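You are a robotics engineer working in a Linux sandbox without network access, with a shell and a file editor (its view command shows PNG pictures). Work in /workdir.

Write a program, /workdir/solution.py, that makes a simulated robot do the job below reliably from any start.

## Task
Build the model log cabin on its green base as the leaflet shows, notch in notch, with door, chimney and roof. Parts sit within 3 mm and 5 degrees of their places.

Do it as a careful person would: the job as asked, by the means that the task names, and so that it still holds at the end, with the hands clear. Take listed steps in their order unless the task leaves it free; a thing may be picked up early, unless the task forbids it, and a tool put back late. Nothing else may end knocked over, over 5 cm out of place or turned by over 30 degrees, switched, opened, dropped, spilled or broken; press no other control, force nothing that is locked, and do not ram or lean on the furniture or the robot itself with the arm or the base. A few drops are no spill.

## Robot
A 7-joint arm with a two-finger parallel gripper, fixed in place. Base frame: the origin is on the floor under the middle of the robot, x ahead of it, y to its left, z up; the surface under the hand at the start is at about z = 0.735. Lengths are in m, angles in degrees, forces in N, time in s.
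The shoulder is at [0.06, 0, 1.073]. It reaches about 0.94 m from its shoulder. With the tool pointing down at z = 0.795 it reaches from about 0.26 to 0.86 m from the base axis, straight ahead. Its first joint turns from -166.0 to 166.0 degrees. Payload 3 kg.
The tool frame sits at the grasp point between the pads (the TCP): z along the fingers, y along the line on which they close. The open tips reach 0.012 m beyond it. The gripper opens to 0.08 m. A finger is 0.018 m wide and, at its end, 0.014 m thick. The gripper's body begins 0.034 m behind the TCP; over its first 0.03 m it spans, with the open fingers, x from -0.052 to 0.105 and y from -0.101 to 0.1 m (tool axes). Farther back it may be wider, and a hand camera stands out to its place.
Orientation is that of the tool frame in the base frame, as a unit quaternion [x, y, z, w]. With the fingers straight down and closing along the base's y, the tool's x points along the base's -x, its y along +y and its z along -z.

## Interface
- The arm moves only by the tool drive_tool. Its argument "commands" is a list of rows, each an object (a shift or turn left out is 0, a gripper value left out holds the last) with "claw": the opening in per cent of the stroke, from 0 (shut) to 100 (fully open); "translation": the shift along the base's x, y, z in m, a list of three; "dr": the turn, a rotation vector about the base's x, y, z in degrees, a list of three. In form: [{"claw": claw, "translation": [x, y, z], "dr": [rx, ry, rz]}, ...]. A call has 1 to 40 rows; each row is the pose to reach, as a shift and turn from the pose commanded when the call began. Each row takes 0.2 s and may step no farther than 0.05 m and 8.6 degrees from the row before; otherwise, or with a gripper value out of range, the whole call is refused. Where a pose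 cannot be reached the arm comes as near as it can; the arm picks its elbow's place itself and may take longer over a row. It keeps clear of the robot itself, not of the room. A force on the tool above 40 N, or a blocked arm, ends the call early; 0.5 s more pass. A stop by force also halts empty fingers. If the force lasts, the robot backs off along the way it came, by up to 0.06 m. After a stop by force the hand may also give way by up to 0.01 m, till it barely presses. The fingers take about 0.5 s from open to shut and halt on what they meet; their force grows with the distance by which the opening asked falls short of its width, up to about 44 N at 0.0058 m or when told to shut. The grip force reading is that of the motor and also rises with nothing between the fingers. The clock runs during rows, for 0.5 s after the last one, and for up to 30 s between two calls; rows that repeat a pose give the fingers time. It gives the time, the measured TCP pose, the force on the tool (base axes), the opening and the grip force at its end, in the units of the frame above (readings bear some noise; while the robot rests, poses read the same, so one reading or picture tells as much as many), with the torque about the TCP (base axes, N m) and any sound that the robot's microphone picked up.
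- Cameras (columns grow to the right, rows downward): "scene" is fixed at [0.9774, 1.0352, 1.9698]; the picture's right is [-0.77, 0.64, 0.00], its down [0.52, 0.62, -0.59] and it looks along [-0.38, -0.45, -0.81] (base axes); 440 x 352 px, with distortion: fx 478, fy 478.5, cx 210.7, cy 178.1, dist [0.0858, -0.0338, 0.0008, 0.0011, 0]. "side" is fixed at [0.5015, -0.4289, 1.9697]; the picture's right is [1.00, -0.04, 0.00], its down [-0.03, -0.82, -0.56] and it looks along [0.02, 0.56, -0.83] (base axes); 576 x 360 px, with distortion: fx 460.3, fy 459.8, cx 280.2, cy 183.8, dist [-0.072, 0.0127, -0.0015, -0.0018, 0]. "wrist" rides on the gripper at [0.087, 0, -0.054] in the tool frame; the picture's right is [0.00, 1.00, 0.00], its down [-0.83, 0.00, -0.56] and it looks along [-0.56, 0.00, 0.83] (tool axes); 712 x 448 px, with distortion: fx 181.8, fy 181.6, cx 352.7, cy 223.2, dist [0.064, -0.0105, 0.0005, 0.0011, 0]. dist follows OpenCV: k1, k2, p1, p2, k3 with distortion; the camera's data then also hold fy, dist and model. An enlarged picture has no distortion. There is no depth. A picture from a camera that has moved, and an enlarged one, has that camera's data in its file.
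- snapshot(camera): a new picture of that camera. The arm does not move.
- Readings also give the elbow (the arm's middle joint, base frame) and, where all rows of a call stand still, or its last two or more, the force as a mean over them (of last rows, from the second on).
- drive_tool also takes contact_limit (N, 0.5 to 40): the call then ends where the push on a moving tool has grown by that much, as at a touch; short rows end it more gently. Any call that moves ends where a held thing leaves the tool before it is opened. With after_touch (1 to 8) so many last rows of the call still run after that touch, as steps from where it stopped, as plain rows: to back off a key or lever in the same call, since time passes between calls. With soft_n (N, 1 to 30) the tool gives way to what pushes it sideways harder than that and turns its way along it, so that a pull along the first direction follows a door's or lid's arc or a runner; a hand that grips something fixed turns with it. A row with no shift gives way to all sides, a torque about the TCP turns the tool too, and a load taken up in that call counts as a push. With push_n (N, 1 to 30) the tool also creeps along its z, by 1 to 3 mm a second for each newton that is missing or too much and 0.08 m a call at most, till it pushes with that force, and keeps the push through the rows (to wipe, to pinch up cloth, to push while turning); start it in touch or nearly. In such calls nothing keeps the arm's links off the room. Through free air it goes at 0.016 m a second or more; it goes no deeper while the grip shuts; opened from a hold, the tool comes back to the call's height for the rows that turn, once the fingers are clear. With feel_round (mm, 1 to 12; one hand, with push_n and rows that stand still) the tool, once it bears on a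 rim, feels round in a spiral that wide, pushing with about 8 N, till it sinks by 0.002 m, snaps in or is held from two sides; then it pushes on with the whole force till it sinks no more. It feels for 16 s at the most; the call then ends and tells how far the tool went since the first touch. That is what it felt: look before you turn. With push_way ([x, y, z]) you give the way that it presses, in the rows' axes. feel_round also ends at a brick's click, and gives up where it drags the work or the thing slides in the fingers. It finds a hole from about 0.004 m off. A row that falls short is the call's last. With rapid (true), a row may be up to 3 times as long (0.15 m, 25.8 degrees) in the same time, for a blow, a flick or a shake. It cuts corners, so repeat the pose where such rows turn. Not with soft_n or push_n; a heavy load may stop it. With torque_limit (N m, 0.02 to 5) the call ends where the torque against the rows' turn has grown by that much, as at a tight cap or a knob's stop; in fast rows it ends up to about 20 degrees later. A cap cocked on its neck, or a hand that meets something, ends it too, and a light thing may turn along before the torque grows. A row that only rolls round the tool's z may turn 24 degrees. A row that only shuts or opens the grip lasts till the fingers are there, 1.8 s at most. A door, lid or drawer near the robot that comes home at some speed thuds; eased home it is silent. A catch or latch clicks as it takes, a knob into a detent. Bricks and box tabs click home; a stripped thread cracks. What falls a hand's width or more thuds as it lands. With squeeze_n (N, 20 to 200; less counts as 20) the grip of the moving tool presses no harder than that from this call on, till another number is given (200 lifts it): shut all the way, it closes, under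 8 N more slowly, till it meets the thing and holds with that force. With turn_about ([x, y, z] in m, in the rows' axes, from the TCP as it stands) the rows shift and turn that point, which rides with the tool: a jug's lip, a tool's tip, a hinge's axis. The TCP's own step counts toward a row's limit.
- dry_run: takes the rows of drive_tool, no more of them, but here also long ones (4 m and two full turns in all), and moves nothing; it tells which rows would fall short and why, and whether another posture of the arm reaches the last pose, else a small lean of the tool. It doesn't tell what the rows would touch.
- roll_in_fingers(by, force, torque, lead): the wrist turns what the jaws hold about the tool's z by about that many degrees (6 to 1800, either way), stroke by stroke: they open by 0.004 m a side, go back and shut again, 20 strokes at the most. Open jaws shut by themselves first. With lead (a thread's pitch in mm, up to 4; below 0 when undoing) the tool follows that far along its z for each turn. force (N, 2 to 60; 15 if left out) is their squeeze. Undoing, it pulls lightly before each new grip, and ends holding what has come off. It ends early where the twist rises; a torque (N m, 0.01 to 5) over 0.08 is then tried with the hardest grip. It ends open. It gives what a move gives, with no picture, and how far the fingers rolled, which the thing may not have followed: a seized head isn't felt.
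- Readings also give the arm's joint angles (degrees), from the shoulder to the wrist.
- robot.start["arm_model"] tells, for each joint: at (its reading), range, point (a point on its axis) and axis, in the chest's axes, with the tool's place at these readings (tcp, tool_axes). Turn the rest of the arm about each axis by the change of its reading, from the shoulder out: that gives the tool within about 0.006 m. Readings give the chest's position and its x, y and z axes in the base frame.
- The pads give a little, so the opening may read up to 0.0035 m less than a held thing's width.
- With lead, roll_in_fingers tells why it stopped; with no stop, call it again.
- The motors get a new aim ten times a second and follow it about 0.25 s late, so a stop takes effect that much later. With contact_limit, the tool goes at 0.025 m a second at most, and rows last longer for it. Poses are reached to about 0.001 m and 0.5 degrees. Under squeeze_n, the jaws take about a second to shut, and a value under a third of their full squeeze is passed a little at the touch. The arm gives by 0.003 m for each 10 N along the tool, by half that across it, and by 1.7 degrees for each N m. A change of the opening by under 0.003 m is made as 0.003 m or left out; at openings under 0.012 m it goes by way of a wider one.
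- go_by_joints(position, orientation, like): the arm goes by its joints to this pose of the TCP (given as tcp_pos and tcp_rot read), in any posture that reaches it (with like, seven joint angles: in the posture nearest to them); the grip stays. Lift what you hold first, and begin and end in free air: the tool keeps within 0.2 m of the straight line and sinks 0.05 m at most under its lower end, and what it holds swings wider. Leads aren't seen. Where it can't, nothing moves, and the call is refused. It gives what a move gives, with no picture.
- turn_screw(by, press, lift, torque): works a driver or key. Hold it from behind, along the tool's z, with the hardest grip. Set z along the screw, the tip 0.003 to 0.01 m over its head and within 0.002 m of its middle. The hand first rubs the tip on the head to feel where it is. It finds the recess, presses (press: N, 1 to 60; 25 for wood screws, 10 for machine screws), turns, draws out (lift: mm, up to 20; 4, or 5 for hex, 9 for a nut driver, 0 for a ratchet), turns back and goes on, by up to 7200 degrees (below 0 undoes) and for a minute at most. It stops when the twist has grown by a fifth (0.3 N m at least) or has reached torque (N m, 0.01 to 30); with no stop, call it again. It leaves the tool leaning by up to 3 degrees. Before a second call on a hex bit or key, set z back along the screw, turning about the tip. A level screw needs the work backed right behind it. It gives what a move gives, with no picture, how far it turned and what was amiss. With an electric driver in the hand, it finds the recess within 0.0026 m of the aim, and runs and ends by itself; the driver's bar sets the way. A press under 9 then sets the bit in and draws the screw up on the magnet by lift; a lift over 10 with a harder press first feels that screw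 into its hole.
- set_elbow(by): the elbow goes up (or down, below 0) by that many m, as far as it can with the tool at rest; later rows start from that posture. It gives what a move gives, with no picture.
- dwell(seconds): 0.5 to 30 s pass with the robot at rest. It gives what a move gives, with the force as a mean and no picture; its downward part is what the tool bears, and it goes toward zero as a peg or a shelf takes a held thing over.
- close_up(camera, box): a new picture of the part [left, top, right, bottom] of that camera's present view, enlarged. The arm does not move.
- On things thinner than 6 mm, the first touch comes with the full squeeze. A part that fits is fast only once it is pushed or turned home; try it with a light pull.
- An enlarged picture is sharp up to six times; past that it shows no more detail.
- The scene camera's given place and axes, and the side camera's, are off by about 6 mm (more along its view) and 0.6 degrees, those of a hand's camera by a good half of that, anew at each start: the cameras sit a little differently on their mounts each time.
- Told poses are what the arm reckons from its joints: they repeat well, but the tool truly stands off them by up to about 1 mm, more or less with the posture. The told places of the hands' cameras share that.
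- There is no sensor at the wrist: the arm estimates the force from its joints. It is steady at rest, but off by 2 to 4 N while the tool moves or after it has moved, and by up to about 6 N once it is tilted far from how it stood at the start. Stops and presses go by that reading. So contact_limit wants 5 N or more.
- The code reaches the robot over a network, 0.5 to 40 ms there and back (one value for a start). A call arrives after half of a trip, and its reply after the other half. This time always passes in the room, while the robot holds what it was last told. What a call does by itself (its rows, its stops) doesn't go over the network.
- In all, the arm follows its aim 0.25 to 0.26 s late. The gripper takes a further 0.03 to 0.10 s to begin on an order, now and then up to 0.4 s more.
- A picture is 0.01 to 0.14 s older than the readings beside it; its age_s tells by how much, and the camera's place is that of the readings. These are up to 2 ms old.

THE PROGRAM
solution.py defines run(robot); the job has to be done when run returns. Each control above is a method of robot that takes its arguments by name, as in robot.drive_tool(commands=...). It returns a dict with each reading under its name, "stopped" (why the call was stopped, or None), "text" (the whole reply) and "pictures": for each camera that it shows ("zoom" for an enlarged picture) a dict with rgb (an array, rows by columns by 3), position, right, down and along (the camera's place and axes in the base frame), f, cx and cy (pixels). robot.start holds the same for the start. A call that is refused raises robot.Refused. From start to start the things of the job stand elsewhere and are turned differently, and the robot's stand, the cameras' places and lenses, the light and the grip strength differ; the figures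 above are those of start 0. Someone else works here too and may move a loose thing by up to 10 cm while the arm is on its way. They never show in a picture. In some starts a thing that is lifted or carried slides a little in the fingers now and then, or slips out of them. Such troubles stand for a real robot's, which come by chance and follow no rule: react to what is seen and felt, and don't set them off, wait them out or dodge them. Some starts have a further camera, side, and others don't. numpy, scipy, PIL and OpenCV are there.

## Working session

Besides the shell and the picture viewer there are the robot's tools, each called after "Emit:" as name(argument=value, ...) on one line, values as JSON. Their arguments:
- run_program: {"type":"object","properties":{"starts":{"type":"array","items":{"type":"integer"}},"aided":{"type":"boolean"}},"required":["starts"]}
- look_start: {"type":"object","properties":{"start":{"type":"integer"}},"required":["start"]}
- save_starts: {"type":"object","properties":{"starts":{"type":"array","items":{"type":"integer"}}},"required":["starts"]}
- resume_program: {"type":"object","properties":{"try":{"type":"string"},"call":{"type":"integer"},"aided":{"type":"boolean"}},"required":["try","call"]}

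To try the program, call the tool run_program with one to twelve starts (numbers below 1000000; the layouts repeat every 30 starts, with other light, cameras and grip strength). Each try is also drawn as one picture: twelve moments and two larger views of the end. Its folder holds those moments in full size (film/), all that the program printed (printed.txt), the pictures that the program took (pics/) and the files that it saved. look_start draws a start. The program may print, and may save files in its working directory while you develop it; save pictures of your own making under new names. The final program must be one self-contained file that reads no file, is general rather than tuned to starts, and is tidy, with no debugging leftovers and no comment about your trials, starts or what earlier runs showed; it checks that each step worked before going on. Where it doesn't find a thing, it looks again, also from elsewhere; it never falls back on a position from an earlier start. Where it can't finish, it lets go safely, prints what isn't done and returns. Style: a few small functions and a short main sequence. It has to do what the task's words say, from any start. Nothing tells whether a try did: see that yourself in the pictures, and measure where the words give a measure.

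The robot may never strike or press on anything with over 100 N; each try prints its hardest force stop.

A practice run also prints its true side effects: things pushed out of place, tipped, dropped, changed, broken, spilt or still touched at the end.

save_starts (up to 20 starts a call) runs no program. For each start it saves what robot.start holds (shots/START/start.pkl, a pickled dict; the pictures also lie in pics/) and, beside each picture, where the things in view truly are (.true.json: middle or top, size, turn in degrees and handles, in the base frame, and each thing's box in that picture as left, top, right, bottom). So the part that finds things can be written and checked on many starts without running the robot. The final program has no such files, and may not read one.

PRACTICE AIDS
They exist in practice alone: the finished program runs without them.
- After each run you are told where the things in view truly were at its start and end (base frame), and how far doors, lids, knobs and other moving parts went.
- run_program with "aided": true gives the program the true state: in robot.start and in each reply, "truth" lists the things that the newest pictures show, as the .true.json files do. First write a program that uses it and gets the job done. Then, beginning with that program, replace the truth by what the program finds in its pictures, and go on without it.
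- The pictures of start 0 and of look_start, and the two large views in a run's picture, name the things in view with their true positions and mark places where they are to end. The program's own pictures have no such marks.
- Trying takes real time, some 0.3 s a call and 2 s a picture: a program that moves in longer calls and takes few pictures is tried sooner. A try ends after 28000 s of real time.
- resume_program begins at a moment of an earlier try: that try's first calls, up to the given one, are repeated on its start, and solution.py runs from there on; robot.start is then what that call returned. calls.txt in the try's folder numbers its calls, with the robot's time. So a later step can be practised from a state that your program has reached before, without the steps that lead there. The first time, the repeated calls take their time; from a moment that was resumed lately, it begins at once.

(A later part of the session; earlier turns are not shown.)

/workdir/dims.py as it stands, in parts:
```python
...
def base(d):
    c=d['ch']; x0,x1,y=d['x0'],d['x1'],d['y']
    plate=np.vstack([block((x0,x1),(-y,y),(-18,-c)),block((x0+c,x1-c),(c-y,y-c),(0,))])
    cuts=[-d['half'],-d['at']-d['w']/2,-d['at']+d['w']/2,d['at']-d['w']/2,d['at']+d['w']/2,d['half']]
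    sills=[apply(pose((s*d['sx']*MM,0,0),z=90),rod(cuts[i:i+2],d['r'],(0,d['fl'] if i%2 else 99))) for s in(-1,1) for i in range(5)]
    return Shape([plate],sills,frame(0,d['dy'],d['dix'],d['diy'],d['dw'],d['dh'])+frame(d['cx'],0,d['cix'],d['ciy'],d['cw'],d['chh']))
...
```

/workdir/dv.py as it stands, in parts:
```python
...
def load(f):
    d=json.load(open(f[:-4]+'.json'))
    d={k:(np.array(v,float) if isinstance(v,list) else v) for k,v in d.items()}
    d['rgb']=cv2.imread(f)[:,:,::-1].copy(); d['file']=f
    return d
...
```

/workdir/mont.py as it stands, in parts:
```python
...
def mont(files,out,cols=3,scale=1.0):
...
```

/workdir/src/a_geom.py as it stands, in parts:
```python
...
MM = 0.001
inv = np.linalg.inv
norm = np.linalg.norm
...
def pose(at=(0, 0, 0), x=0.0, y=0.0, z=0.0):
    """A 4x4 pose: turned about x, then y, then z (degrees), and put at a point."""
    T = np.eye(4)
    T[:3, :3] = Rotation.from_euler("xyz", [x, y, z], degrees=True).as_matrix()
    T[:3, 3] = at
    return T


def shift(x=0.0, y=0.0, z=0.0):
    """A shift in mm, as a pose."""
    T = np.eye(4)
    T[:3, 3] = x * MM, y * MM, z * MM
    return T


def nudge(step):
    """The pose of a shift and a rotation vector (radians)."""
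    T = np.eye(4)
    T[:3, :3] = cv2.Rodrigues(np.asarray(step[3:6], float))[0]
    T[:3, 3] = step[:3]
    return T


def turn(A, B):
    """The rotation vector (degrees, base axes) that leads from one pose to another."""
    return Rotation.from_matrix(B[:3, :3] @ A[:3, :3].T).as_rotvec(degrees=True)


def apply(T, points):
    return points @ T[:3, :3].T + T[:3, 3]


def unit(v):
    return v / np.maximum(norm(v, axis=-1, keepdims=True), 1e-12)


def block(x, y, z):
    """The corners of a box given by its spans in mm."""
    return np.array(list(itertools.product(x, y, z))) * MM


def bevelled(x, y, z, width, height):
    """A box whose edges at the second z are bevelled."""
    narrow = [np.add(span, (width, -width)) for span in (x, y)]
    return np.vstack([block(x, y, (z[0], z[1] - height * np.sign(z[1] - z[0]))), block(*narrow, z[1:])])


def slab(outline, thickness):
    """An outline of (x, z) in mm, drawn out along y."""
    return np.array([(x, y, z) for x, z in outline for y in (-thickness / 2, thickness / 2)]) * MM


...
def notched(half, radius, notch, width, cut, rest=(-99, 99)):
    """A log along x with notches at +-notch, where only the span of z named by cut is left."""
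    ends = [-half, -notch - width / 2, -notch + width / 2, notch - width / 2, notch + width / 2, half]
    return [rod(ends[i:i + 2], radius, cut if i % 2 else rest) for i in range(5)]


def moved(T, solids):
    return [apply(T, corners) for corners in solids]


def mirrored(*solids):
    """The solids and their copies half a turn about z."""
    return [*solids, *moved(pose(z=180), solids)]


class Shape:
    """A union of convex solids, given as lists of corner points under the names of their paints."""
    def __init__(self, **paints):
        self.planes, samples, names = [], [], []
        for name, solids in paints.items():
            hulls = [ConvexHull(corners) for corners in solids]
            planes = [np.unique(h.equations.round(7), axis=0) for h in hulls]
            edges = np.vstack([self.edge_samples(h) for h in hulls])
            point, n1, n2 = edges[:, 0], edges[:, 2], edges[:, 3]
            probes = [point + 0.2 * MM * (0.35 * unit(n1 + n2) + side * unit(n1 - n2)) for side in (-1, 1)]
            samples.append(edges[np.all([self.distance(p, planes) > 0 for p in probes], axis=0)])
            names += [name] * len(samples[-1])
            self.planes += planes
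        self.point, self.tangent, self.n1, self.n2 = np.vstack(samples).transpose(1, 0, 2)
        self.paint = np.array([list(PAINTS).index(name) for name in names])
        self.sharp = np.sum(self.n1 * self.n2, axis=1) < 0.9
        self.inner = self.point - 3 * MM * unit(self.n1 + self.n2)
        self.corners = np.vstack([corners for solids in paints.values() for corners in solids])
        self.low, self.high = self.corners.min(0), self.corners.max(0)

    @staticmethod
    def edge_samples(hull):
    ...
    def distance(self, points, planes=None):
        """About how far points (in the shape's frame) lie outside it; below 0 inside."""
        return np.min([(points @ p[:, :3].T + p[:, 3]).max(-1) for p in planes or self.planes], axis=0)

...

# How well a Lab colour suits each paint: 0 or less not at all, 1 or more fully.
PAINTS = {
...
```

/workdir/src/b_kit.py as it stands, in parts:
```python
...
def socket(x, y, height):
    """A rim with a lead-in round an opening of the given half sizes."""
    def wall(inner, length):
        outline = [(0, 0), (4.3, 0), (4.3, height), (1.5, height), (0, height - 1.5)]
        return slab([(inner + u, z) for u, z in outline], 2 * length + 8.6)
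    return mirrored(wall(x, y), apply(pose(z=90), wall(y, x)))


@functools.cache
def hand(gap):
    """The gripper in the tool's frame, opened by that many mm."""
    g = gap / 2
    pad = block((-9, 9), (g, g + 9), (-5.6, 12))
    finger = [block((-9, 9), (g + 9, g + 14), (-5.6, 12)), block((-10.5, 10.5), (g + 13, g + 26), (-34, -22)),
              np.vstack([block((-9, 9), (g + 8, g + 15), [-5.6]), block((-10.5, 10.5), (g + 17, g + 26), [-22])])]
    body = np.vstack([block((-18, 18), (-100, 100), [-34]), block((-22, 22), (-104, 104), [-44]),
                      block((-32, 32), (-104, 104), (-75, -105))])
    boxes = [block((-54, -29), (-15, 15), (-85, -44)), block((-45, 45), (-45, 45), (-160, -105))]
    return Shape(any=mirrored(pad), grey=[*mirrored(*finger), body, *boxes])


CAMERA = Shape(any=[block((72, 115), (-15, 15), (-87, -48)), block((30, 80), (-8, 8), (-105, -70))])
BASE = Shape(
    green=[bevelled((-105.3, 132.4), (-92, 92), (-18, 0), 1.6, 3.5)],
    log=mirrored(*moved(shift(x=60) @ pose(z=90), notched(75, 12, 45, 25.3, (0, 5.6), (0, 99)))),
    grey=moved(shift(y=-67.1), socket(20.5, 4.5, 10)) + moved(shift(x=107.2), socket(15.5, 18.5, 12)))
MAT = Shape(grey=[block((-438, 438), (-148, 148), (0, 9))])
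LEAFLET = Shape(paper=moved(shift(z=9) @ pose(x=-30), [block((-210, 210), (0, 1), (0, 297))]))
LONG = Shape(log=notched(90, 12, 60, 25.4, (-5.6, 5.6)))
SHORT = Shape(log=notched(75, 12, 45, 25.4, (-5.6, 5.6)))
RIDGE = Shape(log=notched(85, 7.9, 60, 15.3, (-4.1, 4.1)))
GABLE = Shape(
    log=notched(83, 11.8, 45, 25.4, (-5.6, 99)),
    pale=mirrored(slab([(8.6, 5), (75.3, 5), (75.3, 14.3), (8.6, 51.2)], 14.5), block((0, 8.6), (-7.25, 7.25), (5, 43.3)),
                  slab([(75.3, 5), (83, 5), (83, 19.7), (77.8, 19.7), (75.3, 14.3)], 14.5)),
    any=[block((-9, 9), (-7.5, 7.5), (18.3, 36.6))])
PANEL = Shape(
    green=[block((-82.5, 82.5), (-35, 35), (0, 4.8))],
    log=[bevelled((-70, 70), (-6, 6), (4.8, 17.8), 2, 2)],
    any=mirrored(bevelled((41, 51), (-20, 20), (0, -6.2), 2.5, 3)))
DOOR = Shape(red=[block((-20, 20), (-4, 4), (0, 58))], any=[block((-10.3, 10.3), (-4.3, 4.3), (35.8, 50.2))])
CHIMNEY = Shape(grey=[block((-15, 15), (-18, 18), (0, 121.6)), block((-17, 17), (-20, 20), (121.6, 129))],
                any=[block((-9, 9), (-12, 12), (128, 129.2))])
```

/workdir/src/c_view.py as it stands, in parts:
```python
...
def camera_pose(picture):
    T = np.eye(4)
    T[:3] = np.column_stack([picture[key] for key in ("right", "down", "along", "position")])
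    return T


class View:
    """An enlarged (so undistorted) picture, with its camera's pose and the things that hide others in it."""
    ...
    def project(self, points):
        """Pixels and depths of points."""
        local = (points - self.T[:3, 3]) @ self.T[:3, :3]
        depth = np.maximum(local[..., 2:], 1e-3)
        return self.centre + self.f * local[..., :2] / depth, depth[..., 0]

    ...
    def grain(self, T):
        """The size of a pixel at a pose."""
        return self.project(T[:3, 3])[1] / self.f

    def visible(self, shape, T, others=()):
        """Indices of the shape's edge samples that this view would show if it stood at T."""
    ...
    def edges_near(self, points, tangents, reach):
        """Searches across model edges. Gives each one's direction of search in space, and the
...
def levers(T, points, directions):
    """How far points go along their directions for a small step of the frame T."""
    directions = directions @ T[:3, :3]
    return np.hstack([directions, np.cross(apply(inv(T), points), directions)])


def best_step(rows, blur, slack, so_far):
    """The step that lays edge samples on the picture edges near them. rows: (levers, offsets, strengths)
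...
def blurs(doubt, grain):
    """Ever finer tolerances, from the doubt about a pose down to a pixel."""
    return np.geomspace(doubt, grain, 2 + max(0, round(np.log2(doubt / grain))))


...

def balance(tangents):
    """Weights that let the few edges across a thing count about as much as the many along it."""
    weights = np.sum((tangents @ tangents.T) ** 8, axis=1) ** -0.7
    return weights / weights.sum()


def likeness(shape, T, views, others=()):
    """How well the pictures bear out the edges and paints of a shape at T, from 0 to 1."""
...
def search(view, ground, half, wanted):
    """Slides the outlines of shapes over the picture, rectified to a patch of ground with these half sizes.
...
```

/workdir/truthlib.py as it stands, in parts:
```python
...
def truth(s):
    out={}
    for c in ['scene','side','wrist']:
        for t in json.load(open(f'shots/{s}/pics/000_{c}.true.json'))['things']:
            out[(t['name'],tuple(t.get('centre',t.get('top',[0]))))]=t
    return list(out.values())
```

```bash
cd /workdir && python3 - <<'E'
s=open('src/b_kit.py').read()
i=s.index('@functools.cache\ndef hand')
s=s[:i]+'''@functools.cache
def fingers(gap):
    """The fingers in the tool's frame, opened by that many mm."""
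    g = gap / 2
    return Shape(any=mirrored(
        block((-9, 9), (g, g + 14), (-5.6, 12)), block((-10.5, 10.5), (g + 13, g + 26), (-34, -22)),
        np.vstack([block((-9, 9), (g + 8, g + 15), [-5.6]), block((-10.5, 10.5), (g + 17, g + 26), [-22])])))


PALM = Shape(any=[np.vstack([block((-19, 19), (-101, 101), [-33]), block((-24, 24), (-106, 106), [-43]),
                             block((-34, 34), (-106, 106), (-75, -107))]),
                  block((-56, -29), (-17, 17), (-87, -42)), block((-48, 48), (-48, 48), (-170, -105))])
CAMERA = Shape(any=[block((70, 118), (-20, 20), (-90, -45)), block((30, 80), (-10, 10), (-107, -68))])
BASE = Shape(
    green=[bevelled((-105.3, 132.4), (-92, 92), (-18, 0), 1.6, 3.5)],
    log=mirrored(*moved(shift(x=60) @ pose(z=90), notched(75, 12, 45, 25.3, (0, 5.6), (0, 99)))),
    grey=moved(shift(y=-67.1), socket(20.5, 4.5, 10)) + moved(shift(x=107.2), socket(15.5, 18.5, 12)))
MAT = Shape(grey=[block((-438, 438), (-148, 148), (0, 9)), *moved(shift(-392.5, 101.5, 9), socket(20.5, 4.5, 10))])
LEAFLET = Shape(paper=moved(shift(z=9) @ pose(x=-30), [block((-210, 210), (0, 1), (0, 297))]))
EASEL = Shape(any=moved(pose(z=90), [slab([(-10, 0), (147, 272), (155, 272), (200, 0)], 430)]))
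LONG = Shape(log=notched(90, 12, 60, 25.4, (-5.6, 5.6)))
SHORT = Shape(log=notched(75, 12, 45, 25.4, (-5.6, 5.6)))
RIDGE = Shape(log=notched(85, 7.9, 60, 15.3, (-4.1, 4.1)))
GABLE = Shape(
    log=notched(83, 11.8, 45, 25.4, (-5.6, 99)),
    pale=mirrored(slab([(8.6, 5), (75.3, 5), (75.3, 14.3), (8.6, 51.2)], 14.5),
                  slab([(75.3, 5), (83, 5), (83, 19.7), (77.8, 19.7), (75.3, 14.3)], 14.5),
                  block((0, 8.6), (-7.25, 7.25), (5, 43.3))),
    any=[block((-9, 9), (-7.5, 7.5), (18.3, 36.6))])
PANEL = Shape(
    green=[block((-82.5, 82.5), (-35, 35), (0, 4.8))],
    log=[bevelled((-70, 70), (-6, 6), (4.8, 17.8), 2, 2)],
    any=mirrored(bevelled((41, 51), (-20, 20), (0, -6.2), 2.5, 3)))
DOOR = Shape(red=[block((-20, 20), (-4, 4), (0, 58))], any=[block((-10.3, 10.3), (-4.3, 4.3), (35.8, 50.2))])
CHIMNEY = Shape(grey=[block((-15, 15), (-18, 18), (0, 121.6)), block((-17, 17), (-20, 20), (121.6, 129))],
                any=[block((-9, 9), (-12, 12), (128, 129.2))])

NAMES = {LONG: "long log", SHORT: "short log", RIDGE: "ridge pole", GABLE: "gable", PANEL: "roof panel",
         DOOR: "door", CHIMNEY: "chimney"}
LOGS = LONG, SHORT, RIDGE
UPRIGHT, CROSSWISE = np.eye(4), pose(z=90)
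TABLE = -27
COURSE = 11.3

# The leaflet's steps: each part with its seat, measured from the middle of the cabin on top of the base.
STEPS = [
    *[(LONG, shift(y=45 * side, z=course * COURSE)) if course % 2 else
      (SHORT, shift(x=60 * side, z=course * COURSE) @ CROSSWISE) for course in range(1, 6) for side in (1, -1)],
    (CHIMNEY, shift(x=107.2)), (DOOR, shift(y=-67.1)),
    *[(GABLE, shift(x=60 * side, z=6 * COURSE) @ CROSSWISE) for side in (1, -1)],
    (RIDGE, shift(z=6 * COURSE + 47.4)),
    *[(PANEL, pose(z=side) @ shift(y=-44.2, z=6 * COURSE + 31.5) @ pose(x=28.95)) for side in (180, 0)]]


def log_pinches(width, *offsets):
    return [(shift(x=x * side) @ pose(x=roll), width)
            for x in offsets for side in (1, -1)[:1 + bool(x)] for roll in range(0, 180, 30)]


# Where each part can be pinched: the middle between the pads, with y as the line of closing, and the width.
PINCHES = {
    LONG: log_pinches(23, 0, 18, 36.6, 83),
    SHORT: log_pinches(23, 0, 20, 68),
    RIDGE: log_pinches(15, 0, 20, 38, 79),
    GABLE: [(shift(x=x, z=31 - abs(x) / 6), 14.5) for x in (0, 20, -20, 36, -36, 46, -46)],
    PANEL: [(shift(x=x, z=15), 12) for x in (0, 25, -25, 50, -50)],
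    DOOR: [(shift(y=y, z=48) @ CROSSWISE, 40) for y in (0, 4, -4, 9.5, -9.5)],
    CHIMNEY: [(shift(z=z) @ way, width) for z in (110, 90) for way, width in ((UPRIGHT, 36), (CROSSWISE, 30))]}

# The ways in which parts can rest on the table, the proper one first.
RESTS = {shape: [UPRIGHT] for shape in NAMES} | {
    DOOR: [UPRIGHT, pose(x=90)], CHIMNEY: [UPRIGHT, pose(x=90), pose(y=90)]}
'''
open('src/b_kit.py','w').write(s)

s=open('src/a_geom.py').read()
s=s.replace('''        self.low, self.high = self.corners.min(0), self.corners.max(0)
''','''        self.low, self.high = self.corners.min(0), self.corners.max(0)
        self.middle, self.radius = (self.low + self.high) / 2, norm(self.high - self.low) / 2
''')
s=s.replace('''# How well a Lab colour''','''def touches(a, A, b, B, margin):
    """Whether shape a at pose A comes within the margin of shape b at pose B."""
    if norm(apply(A, a.middle) - apply(B, b.middle)) > a.radius + b.radius + margin:
        return False
    for one, other, T in ((a, b, inv(B) @ A), (b, a, inv(A) @ B)):
        points = apply(T, one.point)
        points = points[np.all((points > other.low - margin) & (points < other.high + margin), axis=1)]
        if len(points) and other.distance(points).min() < margin:
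            return True
    return False


def resting(shape, T):
    """The shape turned as by T, with its middle over the origin and its lowest point at z = 0."""
    return pose(-np.r_[apply(T, shape.middle)[:2], apply(T, shape.corners)[:, 2].min()]) @ T


# How well a Lab colour''')
s=s.replace('''def apply(T, points):''','''def near(A, B, distance, angle):
    """Whether two poses agree within so many mm and degrees."""
    return norm((A - B)[:3, 3]) < distance * MM and norm(turn(A, B)) < angle


def apply(T, points):''')
open('src/a_geom.py','w').write(s)
E
cat > src/d_kin.py <<'E'


# ---------------------------------------------------------------- Moving

class Trouble(Exception):
    """A step did not work as planned."""


class Kinematics:
    """The arm's joints as the robot describes them at the start."""

    def __init__(self, start):
        model = start["arm_model"]
        self.zero, self.limits = np.radians(model["at"]), np.radians(model["range"]) + [0.06, -0.06]
        self.limits[3, 0] = 0.6
        self.points = np.array(model["point"]) + start["chest position"]
        self.axes = unit(np.array(model["axis"]))
        self.tool = pose(np.array(model["tcp"]) + start["chest position"])
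        self.tool[:3, :3] = Rotation.from_matrix(np.transpose(model["tool_axes"])).as_matrix()
        self.shoulder = self.points[0]

    def forward(self, joints):
        """The tool's pose, and a point on and the direction of each joint's axis."""
        T, points, axes = np.eye(4), [], []
        for point, axis, angle in zip(self.points, self.axes, joints - self.zero):
            points.append(apply(T, point))
            axes.append(T[:3, :3] @ axis)
            T[:3, :3] = T[:3, :3] @ cv2.Rodrigues(axis * angle)[0]
            T[:3, 3] += points[-1] - apply(T, point)
        return T @ self.tool, np.array(points), np.array(axes)

    def bearings(self, T):
        """About where the first and the last joint stand for tool poses."""
        heading = np.arctan2(T[..., 1, 3] - self.shoulder[1], T[..., 0, 3] - self.shoulder[0])
        lowest = self.limits[6].mean() - np.pi
        return heading, (heading - np.arctan2(-T[..., 0, 1], T[..., 1, 1]) - lowest) % (2 * np.pi) + lowest

    def solve(self, goal, joints=None):
        """Joint angles with the elbow up (or near those given) that put the tool at a pose, or None."""
        if joints is None:
            heading, twist = self.bearings(goal)
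            joints = np.array([heading, 0.4, 0, 1.9, 0, 0.8, twist])
        for count in range(30):
            T, points, axes = self.forward(joints)
            miss = np.r_[goal[:3, 3] - T[:3, 3], 0.3 * cv2.Rodrigues(goal[:3, :3] @ T[:3, :3].T)[0][:, 0]]
            if norm(miss) < 0.3 * MM and count > 3:
                return joints
            J = np.hstack([np.cross(axes, T[:3, 3] - points), 0.3 * axes]).T
            back = J.T @ inv(J @ J.T + 1e-5 * np.eye(6))
            ease = -joints * [0, 0, 0.5, 0, 0.1, 0, 0] * (count < 12)
            step = back @ (miss - J @ ease) + ease
            joints = np.clip(joints + step / max(1, abs(step).max() / 0.4), *self.limits.T)
        return None


class Arm(Kinematics):
    """The robot's controls, with the last readings."""

    def __init__(self, robot):
        super().__init__(robot.start)
        self.robot, self.mount = robot, np.eye(4)
        self.read(robot.start)
        self.lens = robot.start["pictures"]["wrist"]
        self.eye = inv(self.T) @ camera_pose(self.lens)

    def read(self, reply):
        self.T = pose(reply["tcp_pos"])
        self.T[:3, :3] = Rotation.from_quat(reply["tcp_rot"]).as_matrix()
        self.joints, self.gap = np.radians(reply["joint angles"]), reply["finger_gap"] / MM
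        return reply["stopped"]

    def call(self, control, **arguments):
        """Runs a control. Gives the reason if it was stopped."""
        try:
            return self.read(control(**arguments))
        except self.robot.Refused as refusal:
            raise Trouble(f"the robot refused a move: {refusal}") from None

    def reach(self, goal, stride=0.03, **options):
        """Goes straight toward a pose. Gives the reason if it was stopped."""
        way, spin = (goal - self.T)[:3, 3], turn(self.T, goal)
        count = int(max(norm(way) / stride, norm(spin) / 6)) + 1
        rows = [{"translation": (way * k / count).tolist(), "dr": (spin * k / count).tolist()}
                for k in [*range(1, count + 1), count]]
        return self.call(self.robot.drive_tool, commands=rows, **options)

    def move(self, goal, **options):
        """Goes straight to a pose."""
        stopped = self.reach(goal, **options)
        if stopped or not near(self.T, goal, 3, 2):
            raise Trouble(stopped or "the arm fell short")

    def swing(self, joints):
        """Goes by the joints."""
        goal = self.forward(joints)[0]
        stopped = self.call(self.robot.go_by_joints, position=goal[:3, 3].tolist(), like=np.degrees(joints).tolist(),
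                            orientation=Rotation.from_matrix(goal[:3, :3]).as_quat().tolist())
        if stopped:
            raise Trouble(stopped)

    def open(self, gap):
        """Drives the fingers to a gap in mm."""
        self.call(self.robot.drive_tool, commands=[{"claw": min(gap / 0.8, 100)}])

    def look(self, points):
        """An enlarged view of the points, from the hand."""
        lens = self.lens
        local = apply(inv(self.T @ self.eye @ self.mount), points)
        flat = np.clip(local[:, :2] / np.maximum(local[:, 2:], 0.01), -1.8, 1.8)
        pixels = flat * lens["f"] * (1 + lens["dist"][0] * np.sum(flat ** 2, axis=1, keepdims=True))
        pixels, size = pixels + (lens["cx"], lens["cy"]), np.array(lens["rgb"].shape[1::-1])
        box = np.r_[np.clip(pixels.min(0) - 12, 0, size - 40), np.clip(pixels.max(0) + 12, 39, size - 1)]
        picture = self.robot.close_up(camera="wrist", box=box.astype(int).tolist())["pictures"]["zoom"]
        return View(picture, self.mount, [(fingers(round(self.gap)), self.T), (PALM, self.T @ shift(z=-2))])
E
cat > src/e_site.py <<'E'


# ---------------------------------------------------------------- Knowing the table

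ROLLS = [pose(x=angle) for angle in range(0, 180, 30)]
NEAR_MISSES = {LONG: ROLLS, SHORT: ROLLS, RIDGE: ROLLS, PANEL: [pose(x=angle) for angle in (0, -15, 15)]}


def measure(shape, guesses, view, others, doubt=4 * MM):
    """The likeness and pose of the best fit that starts from one of the guesses."""
    fits = [fit(shape, T, [view], doubt, others) for T in guesses]
    return max(((likeness(shape, T, [view], others), T) for T in fits), key=lambda found: found[0])


def alike(shape, T):
    """Poses that a part seen roughly at T may truly have."""
    return [T @ change for change in NEAR_MISSES.get(shape, [UPRIGHT])]


def twins(shape, T):
    """The poses in which a part looks just as at T."""
    return [T @ pose(x=x, z=z) for x in (0, 180)[:1 + (shape in LOGS)] for z in (0, 180)]


@functools.cache
def resting_poses(shape):
    return [resting(shape, pose(z=angle) @ rest)
            for rest in RESTS[shape] for angle in range(0, 180 if rest is UPRIGHT else 360, 4)]


def shadow(shape, T):
    return cv2.convexHull(np.float32(apply(T, shape.corners)[:, :2] / MM))


def overlap(a, b):
    """The share of the smaller of two things that the other covers, seen from above."""
    a, b = shadow(*a), shadow(*b)
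    return cv2.intersectConvexConvex(a, b)[0] / min(cv2.contourArea(a), cv2.contourArea(b))


class Site:
    """Where things stand: the base, the mat and the leaflet, the parts built in and the loose ones."""

    def __init__(self, base):
        self.base, self.fixtures, self.built = base, [], []
        self.sightings, self.loose = [], []

    @property
    def floor(self):
        return self.base[2, 3] + TABLE * MM

    @property
    def fixed(self):
        return [(BASE, self.base), *self.fixtures, *[(shape, self.base @ seat) for shape, seat in self.built]]

    def things(self, but=None):
        return self.fixed + [part for part in self.loose if part is not but]

    def plausible(self, shape, T):
        """Whether a part could stand at T without being sunk in the table or in a fixed thing."""
        inner = apply(T, shape.inner[::8])
        sunk = [other.distance(apply(inv(at), inner)) < -MM for other, at in self.fixed]
        return np.mean(np.any([inner[:, 2] < self.floor - 2 * MM, *sunk], axis=0)) < 0.15

    def forget(self, gone):
        self.sightings = [(score, part) for score, part in self.sightings if not gone(part)]
        self.choose()

    def note(self, score, part):
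        self.sightings.append((score, part))
        self.choose()

    def choose(self):
        """Takes the best sightings that don't share a place as the loose parts."""
        left, self.loose = [shape for shape, _ in STEPS[len(self.built):]], []
        for _, part in sorted(self.sightings, key=lambda sighting: -sighting[0]):
            if part[0] in left and all(overlap(part, other) < 0.35 for other in self.loose):
                left.remove(part[0])
                self.loose.append(part)

    def study(self, view, middle, half):
        """Searches a patch of the table (mm in the cabin's frame) for the parts that are still needed."""
        needed = [shape for shape, _ in STEPS[len(self.built):]]
        wanted = [(shape, resting_poses(shape), needed.count(shape) + 3) for shape in NAMES if shape in needed]
        for _, shape, T in search(view, self.base @ shift(*middle, TABLE + 5), np.array(half) * MM, wanted):
            ray = (T - view.T)[:3, 3]
            heights = [pose(ray * rise * MM / ray[2]) @ T for rise in (-5, 4)]
            rough = measure(shape, heights, view, ())[1]
            score, T = measure(shape, [rough, *alike(shape, T)], view, self.fixtures)
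            if score > 0.2 and self.plausible(shape, T):
                self.sightings.append((score, (shape, T)))
        self.choose()
E
cat > lib.py <<'E'
import sys,time,glob,os,pickle,warnings; warnings.simplefilter('ignore')
for f in sorted(glob.glob('/workdir/src/*.py')): exec(compile(open(f).read(),f,'exec'))
from dv import load; from mont import mont; from truthlib import truth
np.set_printoptions(suppress=True,linewidth=200)
NAME={globals()[k]:k for k in 'BASE MAT LEAFLET EASEL LONG SHORT RIDGE GABLE PANEL DOOR CHIMNEY PALM CAMERA'.split()}
KIND={'long toy log':LONG,'short toy log':SHORT,'toy gable':GABLE,'toy roof panel':PANEL,'toy ridge pole':RIDGE,'toy chimney':CHIMNEY}
def show(T): return np.r_[T[:3,3]*1e3,Rotation.from_matrix(T[:3,:3]).as_euler('xyz',degrees=True)].round(1)
def start(s): return pickle.load(open(f'/workdir/shots/{s%30}/start.pkl','rb'))
def wrist_view(p,s,mount=np.eye(4),gap=80):
    st=start(s); T=pose(st['tcp_pos']); T[:3,:3]=Rotation.from_quat(st['tcp_rot']).as_matrix()
    tool=camera_pose(p)@inv(inv(T)@camera_pose(st['pictures']['wrist']))
    v=View(p,mount,[(fingers(gap),tool),(PALM,tool@shift(z=-2))]); v.rgb=p['rgb']; v.tool=tool; return v
def draw(v,items,s=1,im=None,col=(255,255,0)):
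    if im is None: im=cv2.resize(v.rgb[:,:,::-1],None,fx=s,fy=s,interpolation=cv2.INTER_CUBIC)
    for shape,T in items:
        i=v.visible(shape,T,[o for o in items if o[1] is not T])
        for p in v.project(apply(T,shape.point[i]))[0]: cv2.circle(im,tuple(np.round(((p+.5)*s-.5)*8).astype(int)),6,col,-1,cv2.LINE_AA,3)
    return im
def zooms(run): return [load(f) for f in sorted(glob.glob(f'/workdir/runs/{run}/pics/*zoom.png'))]
def truebase(s):
    b=[t for t in truth(s%30) if 'base' in t['name']][0]
    return pose((*b['centre'][:2],.762),z=b['yaw'])@pose((-.0135,0,0))
E
cat > t11.py <<'E'
exec(open('lib.py').read())
for s in map(int,sys.argv[1:]):
    P=zooms(f'010_start{s}'); m,B=np.load(f'tmp/mount_{s}.npy'); V=[wrist_view(p,s,m) for p in P[1:7]]; t0=time.time()
    S=Site(B)
    C=search(V[5],B@shift(0,170,-27),(.2,.12),[(LEAFLET,[pose(z=a) for a in np.arange(-24,25,1.5)],8)])
    F=[fit(LEAFLET,L,V,6*MM,slack=LEVEL) for _,_,L in C]; L=max(F,key=lambda L:likeness(LEAFLET,L,V))
    S.fixtures=[(MAT,fit(MAT,B@shift(12,-49,-27),V,12*MM,[(BASE,B)],LEVEL)),(EASEL,L)]
    for v,xy in zip(V,[(-340,-140),(-340,100),(340,-140),(340,100),(0,-140)]): S.study(v,xy,(300,160))
    out=[f'== {s} {len(S.loose)} {len(S.sightings)} {time.time()-t0:.0f}s']
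    for lk,part in S.sightings:
        if any(part is p for p in S.loose):
            sh,T=part; c=apply(T,sh.middle); tr=[np.array(t['centre']) for t in truth(s) if KIND.get(t['name']) is sh]
            e=(min([c-x for x in tr],key=norm)*1e3).round(1) if tr else [0]
            if norm(e)>4 or lk<.5 or sh is DOOR: out.append(f" {NAME[sh]} {lk:.2f} {show(inv(B)@T)} {e}")
    print('\n'.join(out))
    pickle.dump((B,[(NAME[a],b) for a,b in S.fixtures],[(NAME[a],b) for a,b in S.loose]),open(f'tmp/site_{s}.pkl','wb'))
E
(python3 t11.py 0 1 7 10 12 > tmp/a.txt & python3 t11.py 16 18 22 24 26 > tmp/b.txt; wait); cat tmp/a.txt tmp/b.txt
```

```text
== 0 17 94 33s
 DOOR 0.73 [-379.6   51.1  -17.9   -0.6   -0.1    1.1] [0]
 LONG 0.33 [ 313.9 -267.1  -18.6  133.2   -1.     0.2] [ 314.2 -451.9  -12.6]
== 1 17 74 30s
 LONG 0.54 [-227.5   82.7   -9.4    7.1   -1.7   -0.8] [ 1.7  2.  -3.4]
 DOOR 0.25 [-292.9   68.8  -11.1   29.3   -6.    -2.7] [0]
== 7 16 87 31s
 LONG 0.50 [-228.1   30.7   -7.4    1.5   -1.    -0.5] [-0.2  0.4 -1.4]
 LONG 0.66 [-507.2  -51.9  -21.1    2.4   -2.3   97.4] [-1.3  2.8 -6.2]
 LONG 0.43 [-289.9  162.6  -19.4    3.4    1.3   46.6] [ 5.1  4.4 -9.5]
 DOOR 0.73 [-380.1   51.   -17.8   -0.8    0.5    1.4] [0]
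== 10 17 88 35s
 LONG 0.65 [-237.1 -213.   -10.9   38.4    1.     2.6] [-0.2  0.8  4.1]
 LONG 0.35 [-394.8  147.7  -11.6   54.3   -8.     8.1] [-1.6 -2.6  3.4]
 PANEL 0.49 [ 461.4 -109.2  -14.9    2.9    5.9   20.5] [-1.5 -0.2  0.8]
 DOOR 0.42 [-220.   -31.1    1.4   18.1    1.1    0.9] [0]
== 12 17 79 34s
 LONG 0.56 [-227.5   82.    -8.9    2.1   -1.    -0.5] [ 2.7  0.9 -2.9]
 RIDGE 0.49 [-234.3   65.    19.9   -0.2    0.7   -2.2] [ 30.8 393.8  38.9]
 DOOR 0.69 [-379.8   51.   -17.9   -1.     0.5    1.2] [0]
== 16 17 77 32s
 DOOR 0.70 [-379.6   50.8  -18.2    1.1    0.1 -179.2] [0]
== 18 16 50 30s
 LONG 0.49 [-229.6   28.5   -3.3    1.     2.4    0.6] [-3.2  0.9  2.7]
 SHORT 0.53 [-305.8  152.   -20.1   12.4   -2.4   60.6] [-270.   518.9  -14.1]
 DOOR 0.61 [-379.9   48.2  -13.3    1.1    0.2 -179.5] [0]
== 22 17 72 29s
 LONG 0.55 [-329.4  208.9  -19.5   87.1   -2.    16.9] [ 4.1  2.4 -4.5]
 DOOR 0.72 [-379.6   50.1  -18.2   -1.9   -0.     1.1] [0]
== 24 17 81 32s
 DOOR 0.34 [-244.3  -85.5   28.5   13.2   13.4    2.8] [0]
 LONG 0.59 [-391.3  136.   -14.6   28.1    2.2  147.5] [ 3.3  0.8 -4.6]
 LONG 0.28 [ 414.6 -264.4   -1.7  -29.2   14.4   -2.6] [ -93.8 -642.2    4.3]
== 26 17 78 34s
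 LONG 0.31 [-390.5  191.8   -6.4   75.9    6.1   12.2] [-0.5  1.   8.7]
 DOOR 0.72 [-379.9   51.8  -18.9    0.9   -0.2 -179. ] [0]
```

```bash
cd /workdir && cat > t14.py <<'E'
exec(open('lib.py').read())
ims=[]
for s,k,xy,sh,where in ((0,1,(-340,100),LONG,(-381,127)),(1,1,(-340,100),DOOR,(-380,52)),(12,4,(0,-140),RIDGE,None),(18,1,(-340,100),LONG,(-301,156)),(24,1,(-340,100),LONG,None),(7,0,(-340,-140),PANEL,None)):
    P=zooms(f'010_start{s}'); m,B=np.load(f'tmp/mount_{s}.npy'); V=[wrist_view(p,s,m) for p in P[1:7]]
    B,fx,lo=pickle.load(open(f'tmp/site_{s}.pkl','rb')); S=Site(B); S.fixtures=[(globals()[a],b) for a,b in fx]
    tr=[apply(inv(B),np.array(t['centre']))*1e3 for t in truth(s) if KIND.get(t['name']) is sh]
    print('==',s,NAME[sh],[t.round() for t in tr], [a for a,b in lo if a in('PANEL','GABLE','CHIMNEY','RIDGE')],sum(a=='LONG' for a,b in lo))
    for sc,_,T in search(V[k],B@shift(*xy,-22),(.3,.16),[(sh,resting_poses(sh),9 if sh is LONG else 4)]):
        view=V[k]; ray=(T-view.T)[:3,3]; heights=[pose(ray*r*MM/ray[2])@T for r in(-5,4)]
        rough=measure(sh,heights,view,())[1]; lk,F=measure(sh,[rough,*alike(sh,T)],view,S.fixtures)
        if lk>.25: print(round(sc,2),round(lk,2),show(inv(B)@F),S.plausible(sh,F))
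    ims.append(draw(V[k],[(globals()[a],b) for a,b in lo]))
mont(ims,'tmp/m.png',3,.85)
E
python3 t14.py
```

```text
== 0 LONG [array([-228., -170.,   -6.]), array([-228., -120.,   -6.]), array([-228.,  -70.,   -6.]), array([-228.,  -20.,   -6.]), array([-228.,   30.,   -6.]), array([-394.,  135.,  -10.])] ['GABLE', 'RIDGE', 'GABLE', 'PANEL', 'CHIMNEY', 'PANEL'] 6
0.44 0.66 [-228.7  -20.7   -4.2    0.3    0.2    0. ] True
0.39 0.6 [-228.5   29.3   -4.5    1.2    0.4    0.2] True
0.31 0.54 [-395.5  151.6  -31.9   -7.3   -1.9  147.5] False
0.21 0.41 [-49.6  19.4 -14.4  -5.6  -0.8  90.7] False
0.13 0.26 [-611.8  142.5   -3.2  166.     2.3   91.2] True
0.11 0.26 [-588.1  179.2   36.7   76.1    3.8   92.5] True
== 1 DOOR [] ['GABLE', 'PANEL', 'RIDGE', 'CHIMNEY', 'GABLE', 'PANEL'] 6
0.44 0.67 [-380.2   51.4  -20.1    1.7   -0.6 -178.7] False
== 12 RIDGE [array([  23., -235.,  -19.])] ['CHIMNEY', 'GABLE', 'GABLE', 'PANEL', 'PANEL', 'RIDGE'] 6
0.36 0.45 [-187.5 -211.8   22.2  132.     2.   177.1] True
0.36 0.34 [-245.2 -114.7  -15.1    0.1   -6.7   -1. ] False
0.34 0.38 [-209.5 -211.3   15.5   48.6    4.1  176.8] True
== 18 LONG [array([-228., -170.,   -6.]), array([-227., -120.,   -6.]), array([-227.,  -69.,   -6.]), array([-227.,  -20.,   -6.]), array([-227.,   30.,   -6.]), array([-299.,  155.,  -10.])] ['CHIMNEY', 'GABLE', 'RIDGE', 'GABLE', 'PANEL', 'PANEL'] 5
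0.39 0.56 [-229.1  -20.1   -5.6 -177.9    1.1    0.3] True
0.37 0.49 [-229.6   28.5   -3.3    1.     2.4    0.6] True
0.32 0.65 [-299.9  165.   -23.2    7.2    0.9   61.7] False
0.18 0.4 [-46.1  -2.9 -20.8  90.   -0.6  90.2] False
== 24 LONG [array([-228., -170.,   -6.]), array([-228., -120.,   -6.]), array([-228.,  -70.,   -6.]), array([-228.,  -20.,   -6.]), array([-228.,   30.,   -6.]), array([-391.,  133.,  -10.])] ['RIDGE', 'GABLE', 'GABLE', 'PANEL', 'CHIMNEY', 'PANEL'] 6
0.39 0.53 [-228.3   31.7   -8.6 -176.4   -1.9   -1.2] True
0.39 0.53 [-226.7  -17.1  -12.     6.9   -2.6   -1.1] False
0.28 0.59 [-391.3  136.   -14.6   28.1    2.2  147.5] True
0.23 0.34 [-48.2  20.1 -16.5 154.2  -1.8  91.4] False
== 7 PANEL [array([-380.,  -93.,   -6.]), array([ 408., -144.,   -6.])] ['GABLE', 'CHIMNEY', 'RIDGE', 'PANEL', 'PANEL'] 6
0.49 0.58 [-379.8  -93.   -11.9   -1.5   -0.2   90. ] True
```

View /workdir/tmp/m.png

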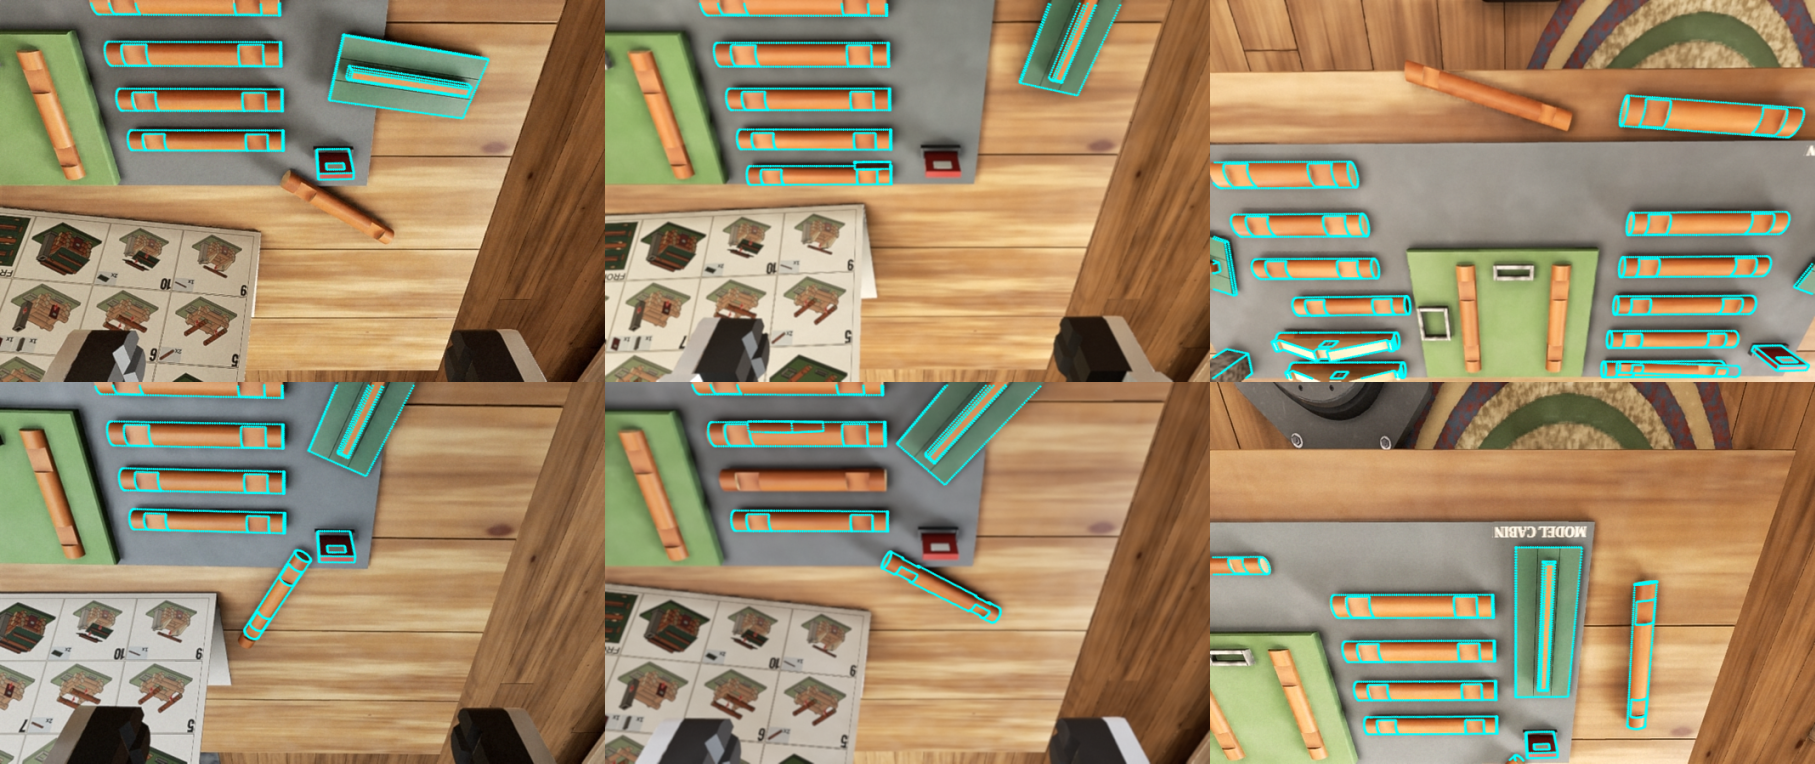

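```bash
cd /workdir && python3 - <<'E'
s=open('src/c_view.py').read()
i=s.index('FREE = '); j=s.index('def balance')
s=s[:i]+'''# How freely a fit may shift along and turn about the base's axes.
FREE = (0.02, 0.02, 0.02, 0.5, 0.5, 0.5)
LYING = (0.02, 0.02, 0.0005, 0.1, 0.1, 0.5)
LEVEL = (0.05, 0.05, 0.0002, 0.0005, 0.0005, 0.5)


def fit(shape, T, views, doubt=4 * MM, others=(), slack=FREE):
    """Moves a shape from about T till its edges lie on those in the pictures."""
    total, pivot = np.zeros(6), pose(apply(T, shape.middle))
    for blur in blurs(doubt, max(0.25 * MM, np.mean([view.grain(T) for view in views]))):
        rows = []
        for view in views:
            index = view.visible(shape, T, others)
            if len(index):
                points = apply(T, shape.point[index])
                across, *edges = view.edges_near(points, shape.tangent[index] @ T[:3, :3].T, 2.5 * blur)
                rows.append((levers(pivot, points, across), *edges))
        if rows:
            step = best_step(rows, blur, slack, total)
            T, total = pivot @ nudge(step) @ inv(pivot) @ T, total + step
    return T


'''+s[j:]
open('src/c_view.py','w').write(s)
s=open('src/e_site.py').read()
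s=s.replace('''def measure(shape, guesses, view, others, doubt=4 * MM):
    """The likeness and pose of the best fit that starts from one of the guesses."""
    fits = [fit(shape, T, [view], doubt, others) for T in guesses]''','''def measure(shape, guesses, view, others, doubt=4 * MM, slack=FREE):
    """The likeness and pose of the best fit that starts from one of the guesses."""
    fits = [fit(shape, T, [view], doubt, others, slack) for T in guesses]''')
i=s.index('        wanted = [(shape, resting_poses')
s=s[:i]+'''        wanted = [(shape, resting_poses(shape), needed.count(shape) + 9) for shape in NAMES if shape in needed]
        for _, shape, T in search(view, self.base @ shift(*middle, TABLE + 5), np.array(half) * MM, wanted):
            ray = (T - view.T)[:3, 3]
            heights = [pose(ray * rise * MM / ray[2]) @ T for rise in (0, -5, 4)]
            score, T = measure(shape, heights, view, self.fixtures, slack=LYING)
            if score > 0.15 and self.plausible(shape, T):
                score, T = measure(shape, alike(shape, T), view, self.fixtures, 3 * MM, LYING)
                self.sightings.append((score, (shape, T)))
        self.choose()
'''
s=s.replace('''        sunk = [other.distance(apply(inv(at), inner)) < -MM for other, at in self.fixed]
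        return np.mean(np.any([inner[:, 2] < self.floor - 2 * MM, *sunk], axis=0)) < 0.15''','''        sunk = [other.distance(apply(inv(at), inner)) < -MM for other, at in self.fixed if other is not MAT]
        return np.mean(np.any([inner[:, 2] < self.floor - 2 * MM, *sunk], axis=0)) < 0.15''')
open('src/e_site.py','w').write(s)
E
(python3 t11.py 0 1 7 10 12 > tmp/a.txt & python3 t11.py 16 18 22 24 26 > tmp/b.txt; wait); cat tmp/a.txt tmp/b.txt
```

```text
== 0 17 275 50s
 LONG 0.61 [-227.3   31.9   -9.9  175.9   -2.    -1. ] [ 1.8  1.2 -3.9]
 PANEL 0.62 [-459.1  -40.2  -20.6    0.3    4.6  170.5] [ 0.6  1.4 -4.8]
 DOOR 0.73 [-379.9   52.9  -22.    -1.3   -0.1    1.2] [0]
 SHORT 0.70 [ 257.5 -169.8  -14.8    0.4   -2.    -0.1] [ 4.1 -4.1 -8.8]
 SHORT 0.74 [ 257.4 -118.7  -14.9    0.8   -1.8   -0.1] [ 5.2 -2.8 -8.9]
 SHORT 0.74 [257.5 -67.7 -14.9   1.8  -1.7  -0.5] [ 5.3 -1.9 -8.9]
 SHORT 0.69 [254.5 -18.6 -10.    2.3  -0.5  -0.1] [ 2.9 -1.  -4. ]
== 1 17 244 50s
 LONG 0.55 [-227.4   83.   -10.     6.2   -1.9   -1. ] [ 1.9  2.2 -4. ]
 DOOR 0.68 [-380.5   52.3  -22.     2.    -0.7 -178.8] [0]
 SHORT 0.67 [257.  -67.6 -14.9   3.8  -1.8  -0.5] [ 4.6 -1.5 -8.9]
 SHORT 0.65 [ 257.1 -118.6  -15.     1.3   -1.8   -0.2] [ 4.7 -1.6 -9. ]
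 SHORT 0.60 [256.9 -16.8 -14.9   4.5  -1.9  -0.7] [ 5.4 -0.4 -8.9]
== 7 17 263 51s
 LONG 0.50 [-228.3   30.1   -6.2    1.5   -0.4   -0.2] [-0.8  0.  -0.2]
 LONG 0.44 [-290.9  155.3  -10.2    1.5    3.    47.5] [-0.8 -0.  -0.2]
 DOOR 0.72 [-380.    51.   -18.    -0.9    0.4    1.4] [0]
 GABLE 0.32 [250.5  20.2 -15.    1.    5.3   2. ] [-7.5 -7.4 -8.4]
 LONG 0.70 [-229.5 -119.3  -10.     1.8    1.     0.1] [-1.1  1.1 -4. ]
 SHORT 0.69 [ 257.8 -118.6  -15.   172.6   -1.8   -0.1] [ 4.6 -3.3 -9. ]
 SHORT 0.71 [254.6 -18.4 -10.    1.7  -0.4  -0.1] [ 2.  -1.2 -3.9]
== 10 17 231 47s
 LONG 0.65 [-226.2 -119.    -9.9    3.5   -0.7   -0. ] [ 2.  -0.5 -3.9]
 LONG 0.58 [-225.7  -67.3  -14.7    5.9   -4.6   -1.1] [ 2.9 -0.3 -8.7]
 LONG 0.65 [-237.1 -213.   -10.    37.1    1.7    2.5] [-0.2  0.8  5. ]
 LONG 0.32 [-394.5  146.8  -10.    59.5    4.    16.8] [-2.1 -3.5  5. ]
 DOOR 0.66 [-380.3   54.9  -27.     2.5   -0.4 -179. ] [0]
 PANEL 0.54 [ 460.9 -109.7  -12.2   -1.4    6.6   20.5] [-2.   0.1  3.5]
 LONG 0.56 [-231.4  -16.4  -14.8    8.     2.2    1. ] [-0.2  4.8 -8.8]
 SHORT 0.66 [ 257.7 -169.7  -14.8    0.4   -2.    -0.1] [ 4.2 -3.5 -8.8]
 SHORT 0.71 [ 257.5 -118.7  -14.8    3.4   -1.7   -0.2] [ 4.3 -3.3 -8.9]
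 SHORT 0.69 [257.6 -67.6 -14.9   5.   -1.6  -0.4] [ 5.4 -2.3 -8.9]
 SHORT 0.65 [257.7 -16.8 -14.9   5.4  -1.6  -0.5] [ 6.4 -1.3 -8.9]
== 12 17 278 57s
 PANEL 0.62 [-458.9  -50.7  -20.4    0.6    4.9  162.4] [ 1.2  1.8 -4.6]
 LONG 0.57 [-227.3   82.6  -10.     2.3   -1.5   -0.8] [ 3.3  1.3 -4. ]
 DOOR 0.71 [-380.1   52.9  -22.    -1.5    0.4    1.5] [0]
 PANEL 0.64 [440.4 -93.4 -20.4   1.7  -3.7 161.5] [ 0.9 -0.3 -4.6]
 SHORT 0.68 [ 256.9 -118.2  -15.     2.    -1.7    0. ] [ 4.6 -2.6 -9. ]
 SHORT 0.65 [223.1 -17.7 -14.9   3.4  -2.   -0.2] [ 4.9 -1.7 -8.9]
 SHORT 0.68 [256.8 -67.4 -14.9   3.1  -1.5  -0.3] [ 4.5 -2.7 -8.9]
== 16 17 228 44s
 LONG 0.53 [-227.4   82.2  -10.     1.6   -2.    -1.1] [ 1.6 -0.7 -4. ]
 DOOR 0.71 [-380.4   52.5  -22.     1.6   -0.5 -178.8] [0]
 PANEL 0.65 [444.9 -69.9 -15.7   0.4   1.  106.1] [ 1.5 -1.  -3.9]
 LONG 0.62 [-229.7 -119.6  -10.3  173.3    1.     0.2] [-0.3  1.7 -4.3]
 LONG 0.58 [-229.6  -69.3  -10.1  174.9    0.9    0.2] [ 0.1  1.6 -4.1]
 SHORT 0.65 [257.1 -68.1 -15.  172.6  -1.7  -0.3] [ 1.2 -5.1 -9. ]
== 18 17 215 46s
 LONG 0.59 [-226.8   34.5  -15.   176.8   -4.2   -1.9] [ 3.  3. -9.]
 LONG 0.64 [-300.3  158.5  -15.1  177.7    2.2   62.2] [ 1.5  3.5 -5.1]
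 DOOR 0.67 [-381.3   52.8  -21.9    1.8   -0.5 -178.9] [0]
 PANEL 0.62 [436.5 -93.7 -20.6   0.1  -3.9 173.4] [ 1.4  0.9 -4.8]
 LONG 0.66 [-232.7 -169.9  -15.1  172.3    2.5    0. ] [-3.5  3.5 -9.1]
 LONG 0.63 [-232.5 -118.4  -15.     1.6    2.3    0.3] [-2.7  4.6 -9. ]
 LONG 0.63 [-232.3  -67.5  -14.9    4.9    2.3    0.6] [-2.4  5.3 -9. ]
 LONG 0.60 [-232.3  -16.8  -15.   175.1    2.1    0.7] [-1.3  5.9 -9. ]
 SHORT 0.66 [ 257.5 -118.3  -15.     2.4   -2.1   -0.3] [ 4.8 -1.7 -9. ]
 SHORT 0.66 [257.4 -67.4 -14.9   3.2  -2.   -0.5] [ 5.  -0.9 -8.9]
 SHORT 0.65 [257.5 -16.7 -15.2 175.   -2.2  -0.7] [ 6.1 -0.3 -9.1]
== 22 17 240 48s
 PANEL 0.61 [-417.3  -77.   -20.4    0.2    3.9  172.4] [ 1.5  0.7 -4.6]
 LONG 0.60 [-226.    34.1  -14.9  176.4   -4.3   -2. ] [ 4.6  1.7 -8.9]
 LONG 0.49 [-329.3  197.7   -6.9   87.9    2.9   21.1] [-3.9 -5.6  8.1]
 DOOR 0.73 [-380.3   52.   -22.    -2.3    0.4    1.4] [0]
 SHORT 0.68 [ 256.8 -118.6  -15.     0.5   -1.9   -0.2] [ 5.1 -2.6 -9. ]
 SHORT 0.69 [256.8 -67.8 -14.9   2.4  -1.8  -0.5] [ 5.  -1.7 -8.9]
== 24 17 247 47s
 LONG 0.54 [-226.7   34.7  -14.9    4.4   -4.3   -2.3] [ 5.  -0.9 -8.9]
 LONG 0.59 [-391.4  136.6  -15.3   24.1    2.   147.7] [ 3.9  0.8 -5.3]
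 DOOR 0.69 [-380.4   52.5  -22.     2.    -0.5 -178.7] [0]
 PANEL 0.59 [ 427.3 -173.9  -20.5   -1.3   -0.2  134.3] [ 1.5  0.1 -5.7]
 LONG 0.59 [-231.9  -16.   -15.     7.     2.1    0.9] [ 4.4  4.3 -9. ]
 SHORT 0.66 [ 254.7 -169.5   -9.9   -0.2   -1.2   -0. ] [ 1.  -2.3 -3.9]
 SHORT 0.69 [ 257.6 -118.2  -14.9    1.1   -1.8   -0.2] [ 2.3 -5.2 -8.9]
 SHORT 0.68 [257.7 -67.1 -14.9   4.   -1.6  -0.4] [ 3.4 -5.2 -8.9]
== 26 17 266 57s
 LONG 0.66 [-225.7  -16.5  -14.8    3.3   -4.2   -1.7] [ 4.   1.1 -8.8]
 LONG 0.38 [-391.4  196.   -15.     4.5   -1.6    9.3] [1.8 4.6 0.1]
 PANEL 0.63 [-466.7  -67.5  -20.7    1.4    4.8  131.5] [-0.4  1.9 -4.9]
 DOOR 0.72 [-379.8   51.3  -18.     0.8   -0.1 -179.1] [0]
 LONG 0.69 [-229.8 -119.5  -10.1  172.6    1.     0.1] [-1.8  2.2 -4.1]
 LONG 0.65 [-232.3  -67.4  -14.9    5.5    2.2    0.7] [-1.7  4.8 -8.8]
 SHORT 0.71 [ 257.4 -118.5  -15.   173.5   -1.8   -0. ] [ 4.7 -2.3 -9. ]
 SHORT 0.66 [257.5 -16.2 -15.    3.9  -1.7  -0.6] [ 6.1 -1.1 -9. ]
```

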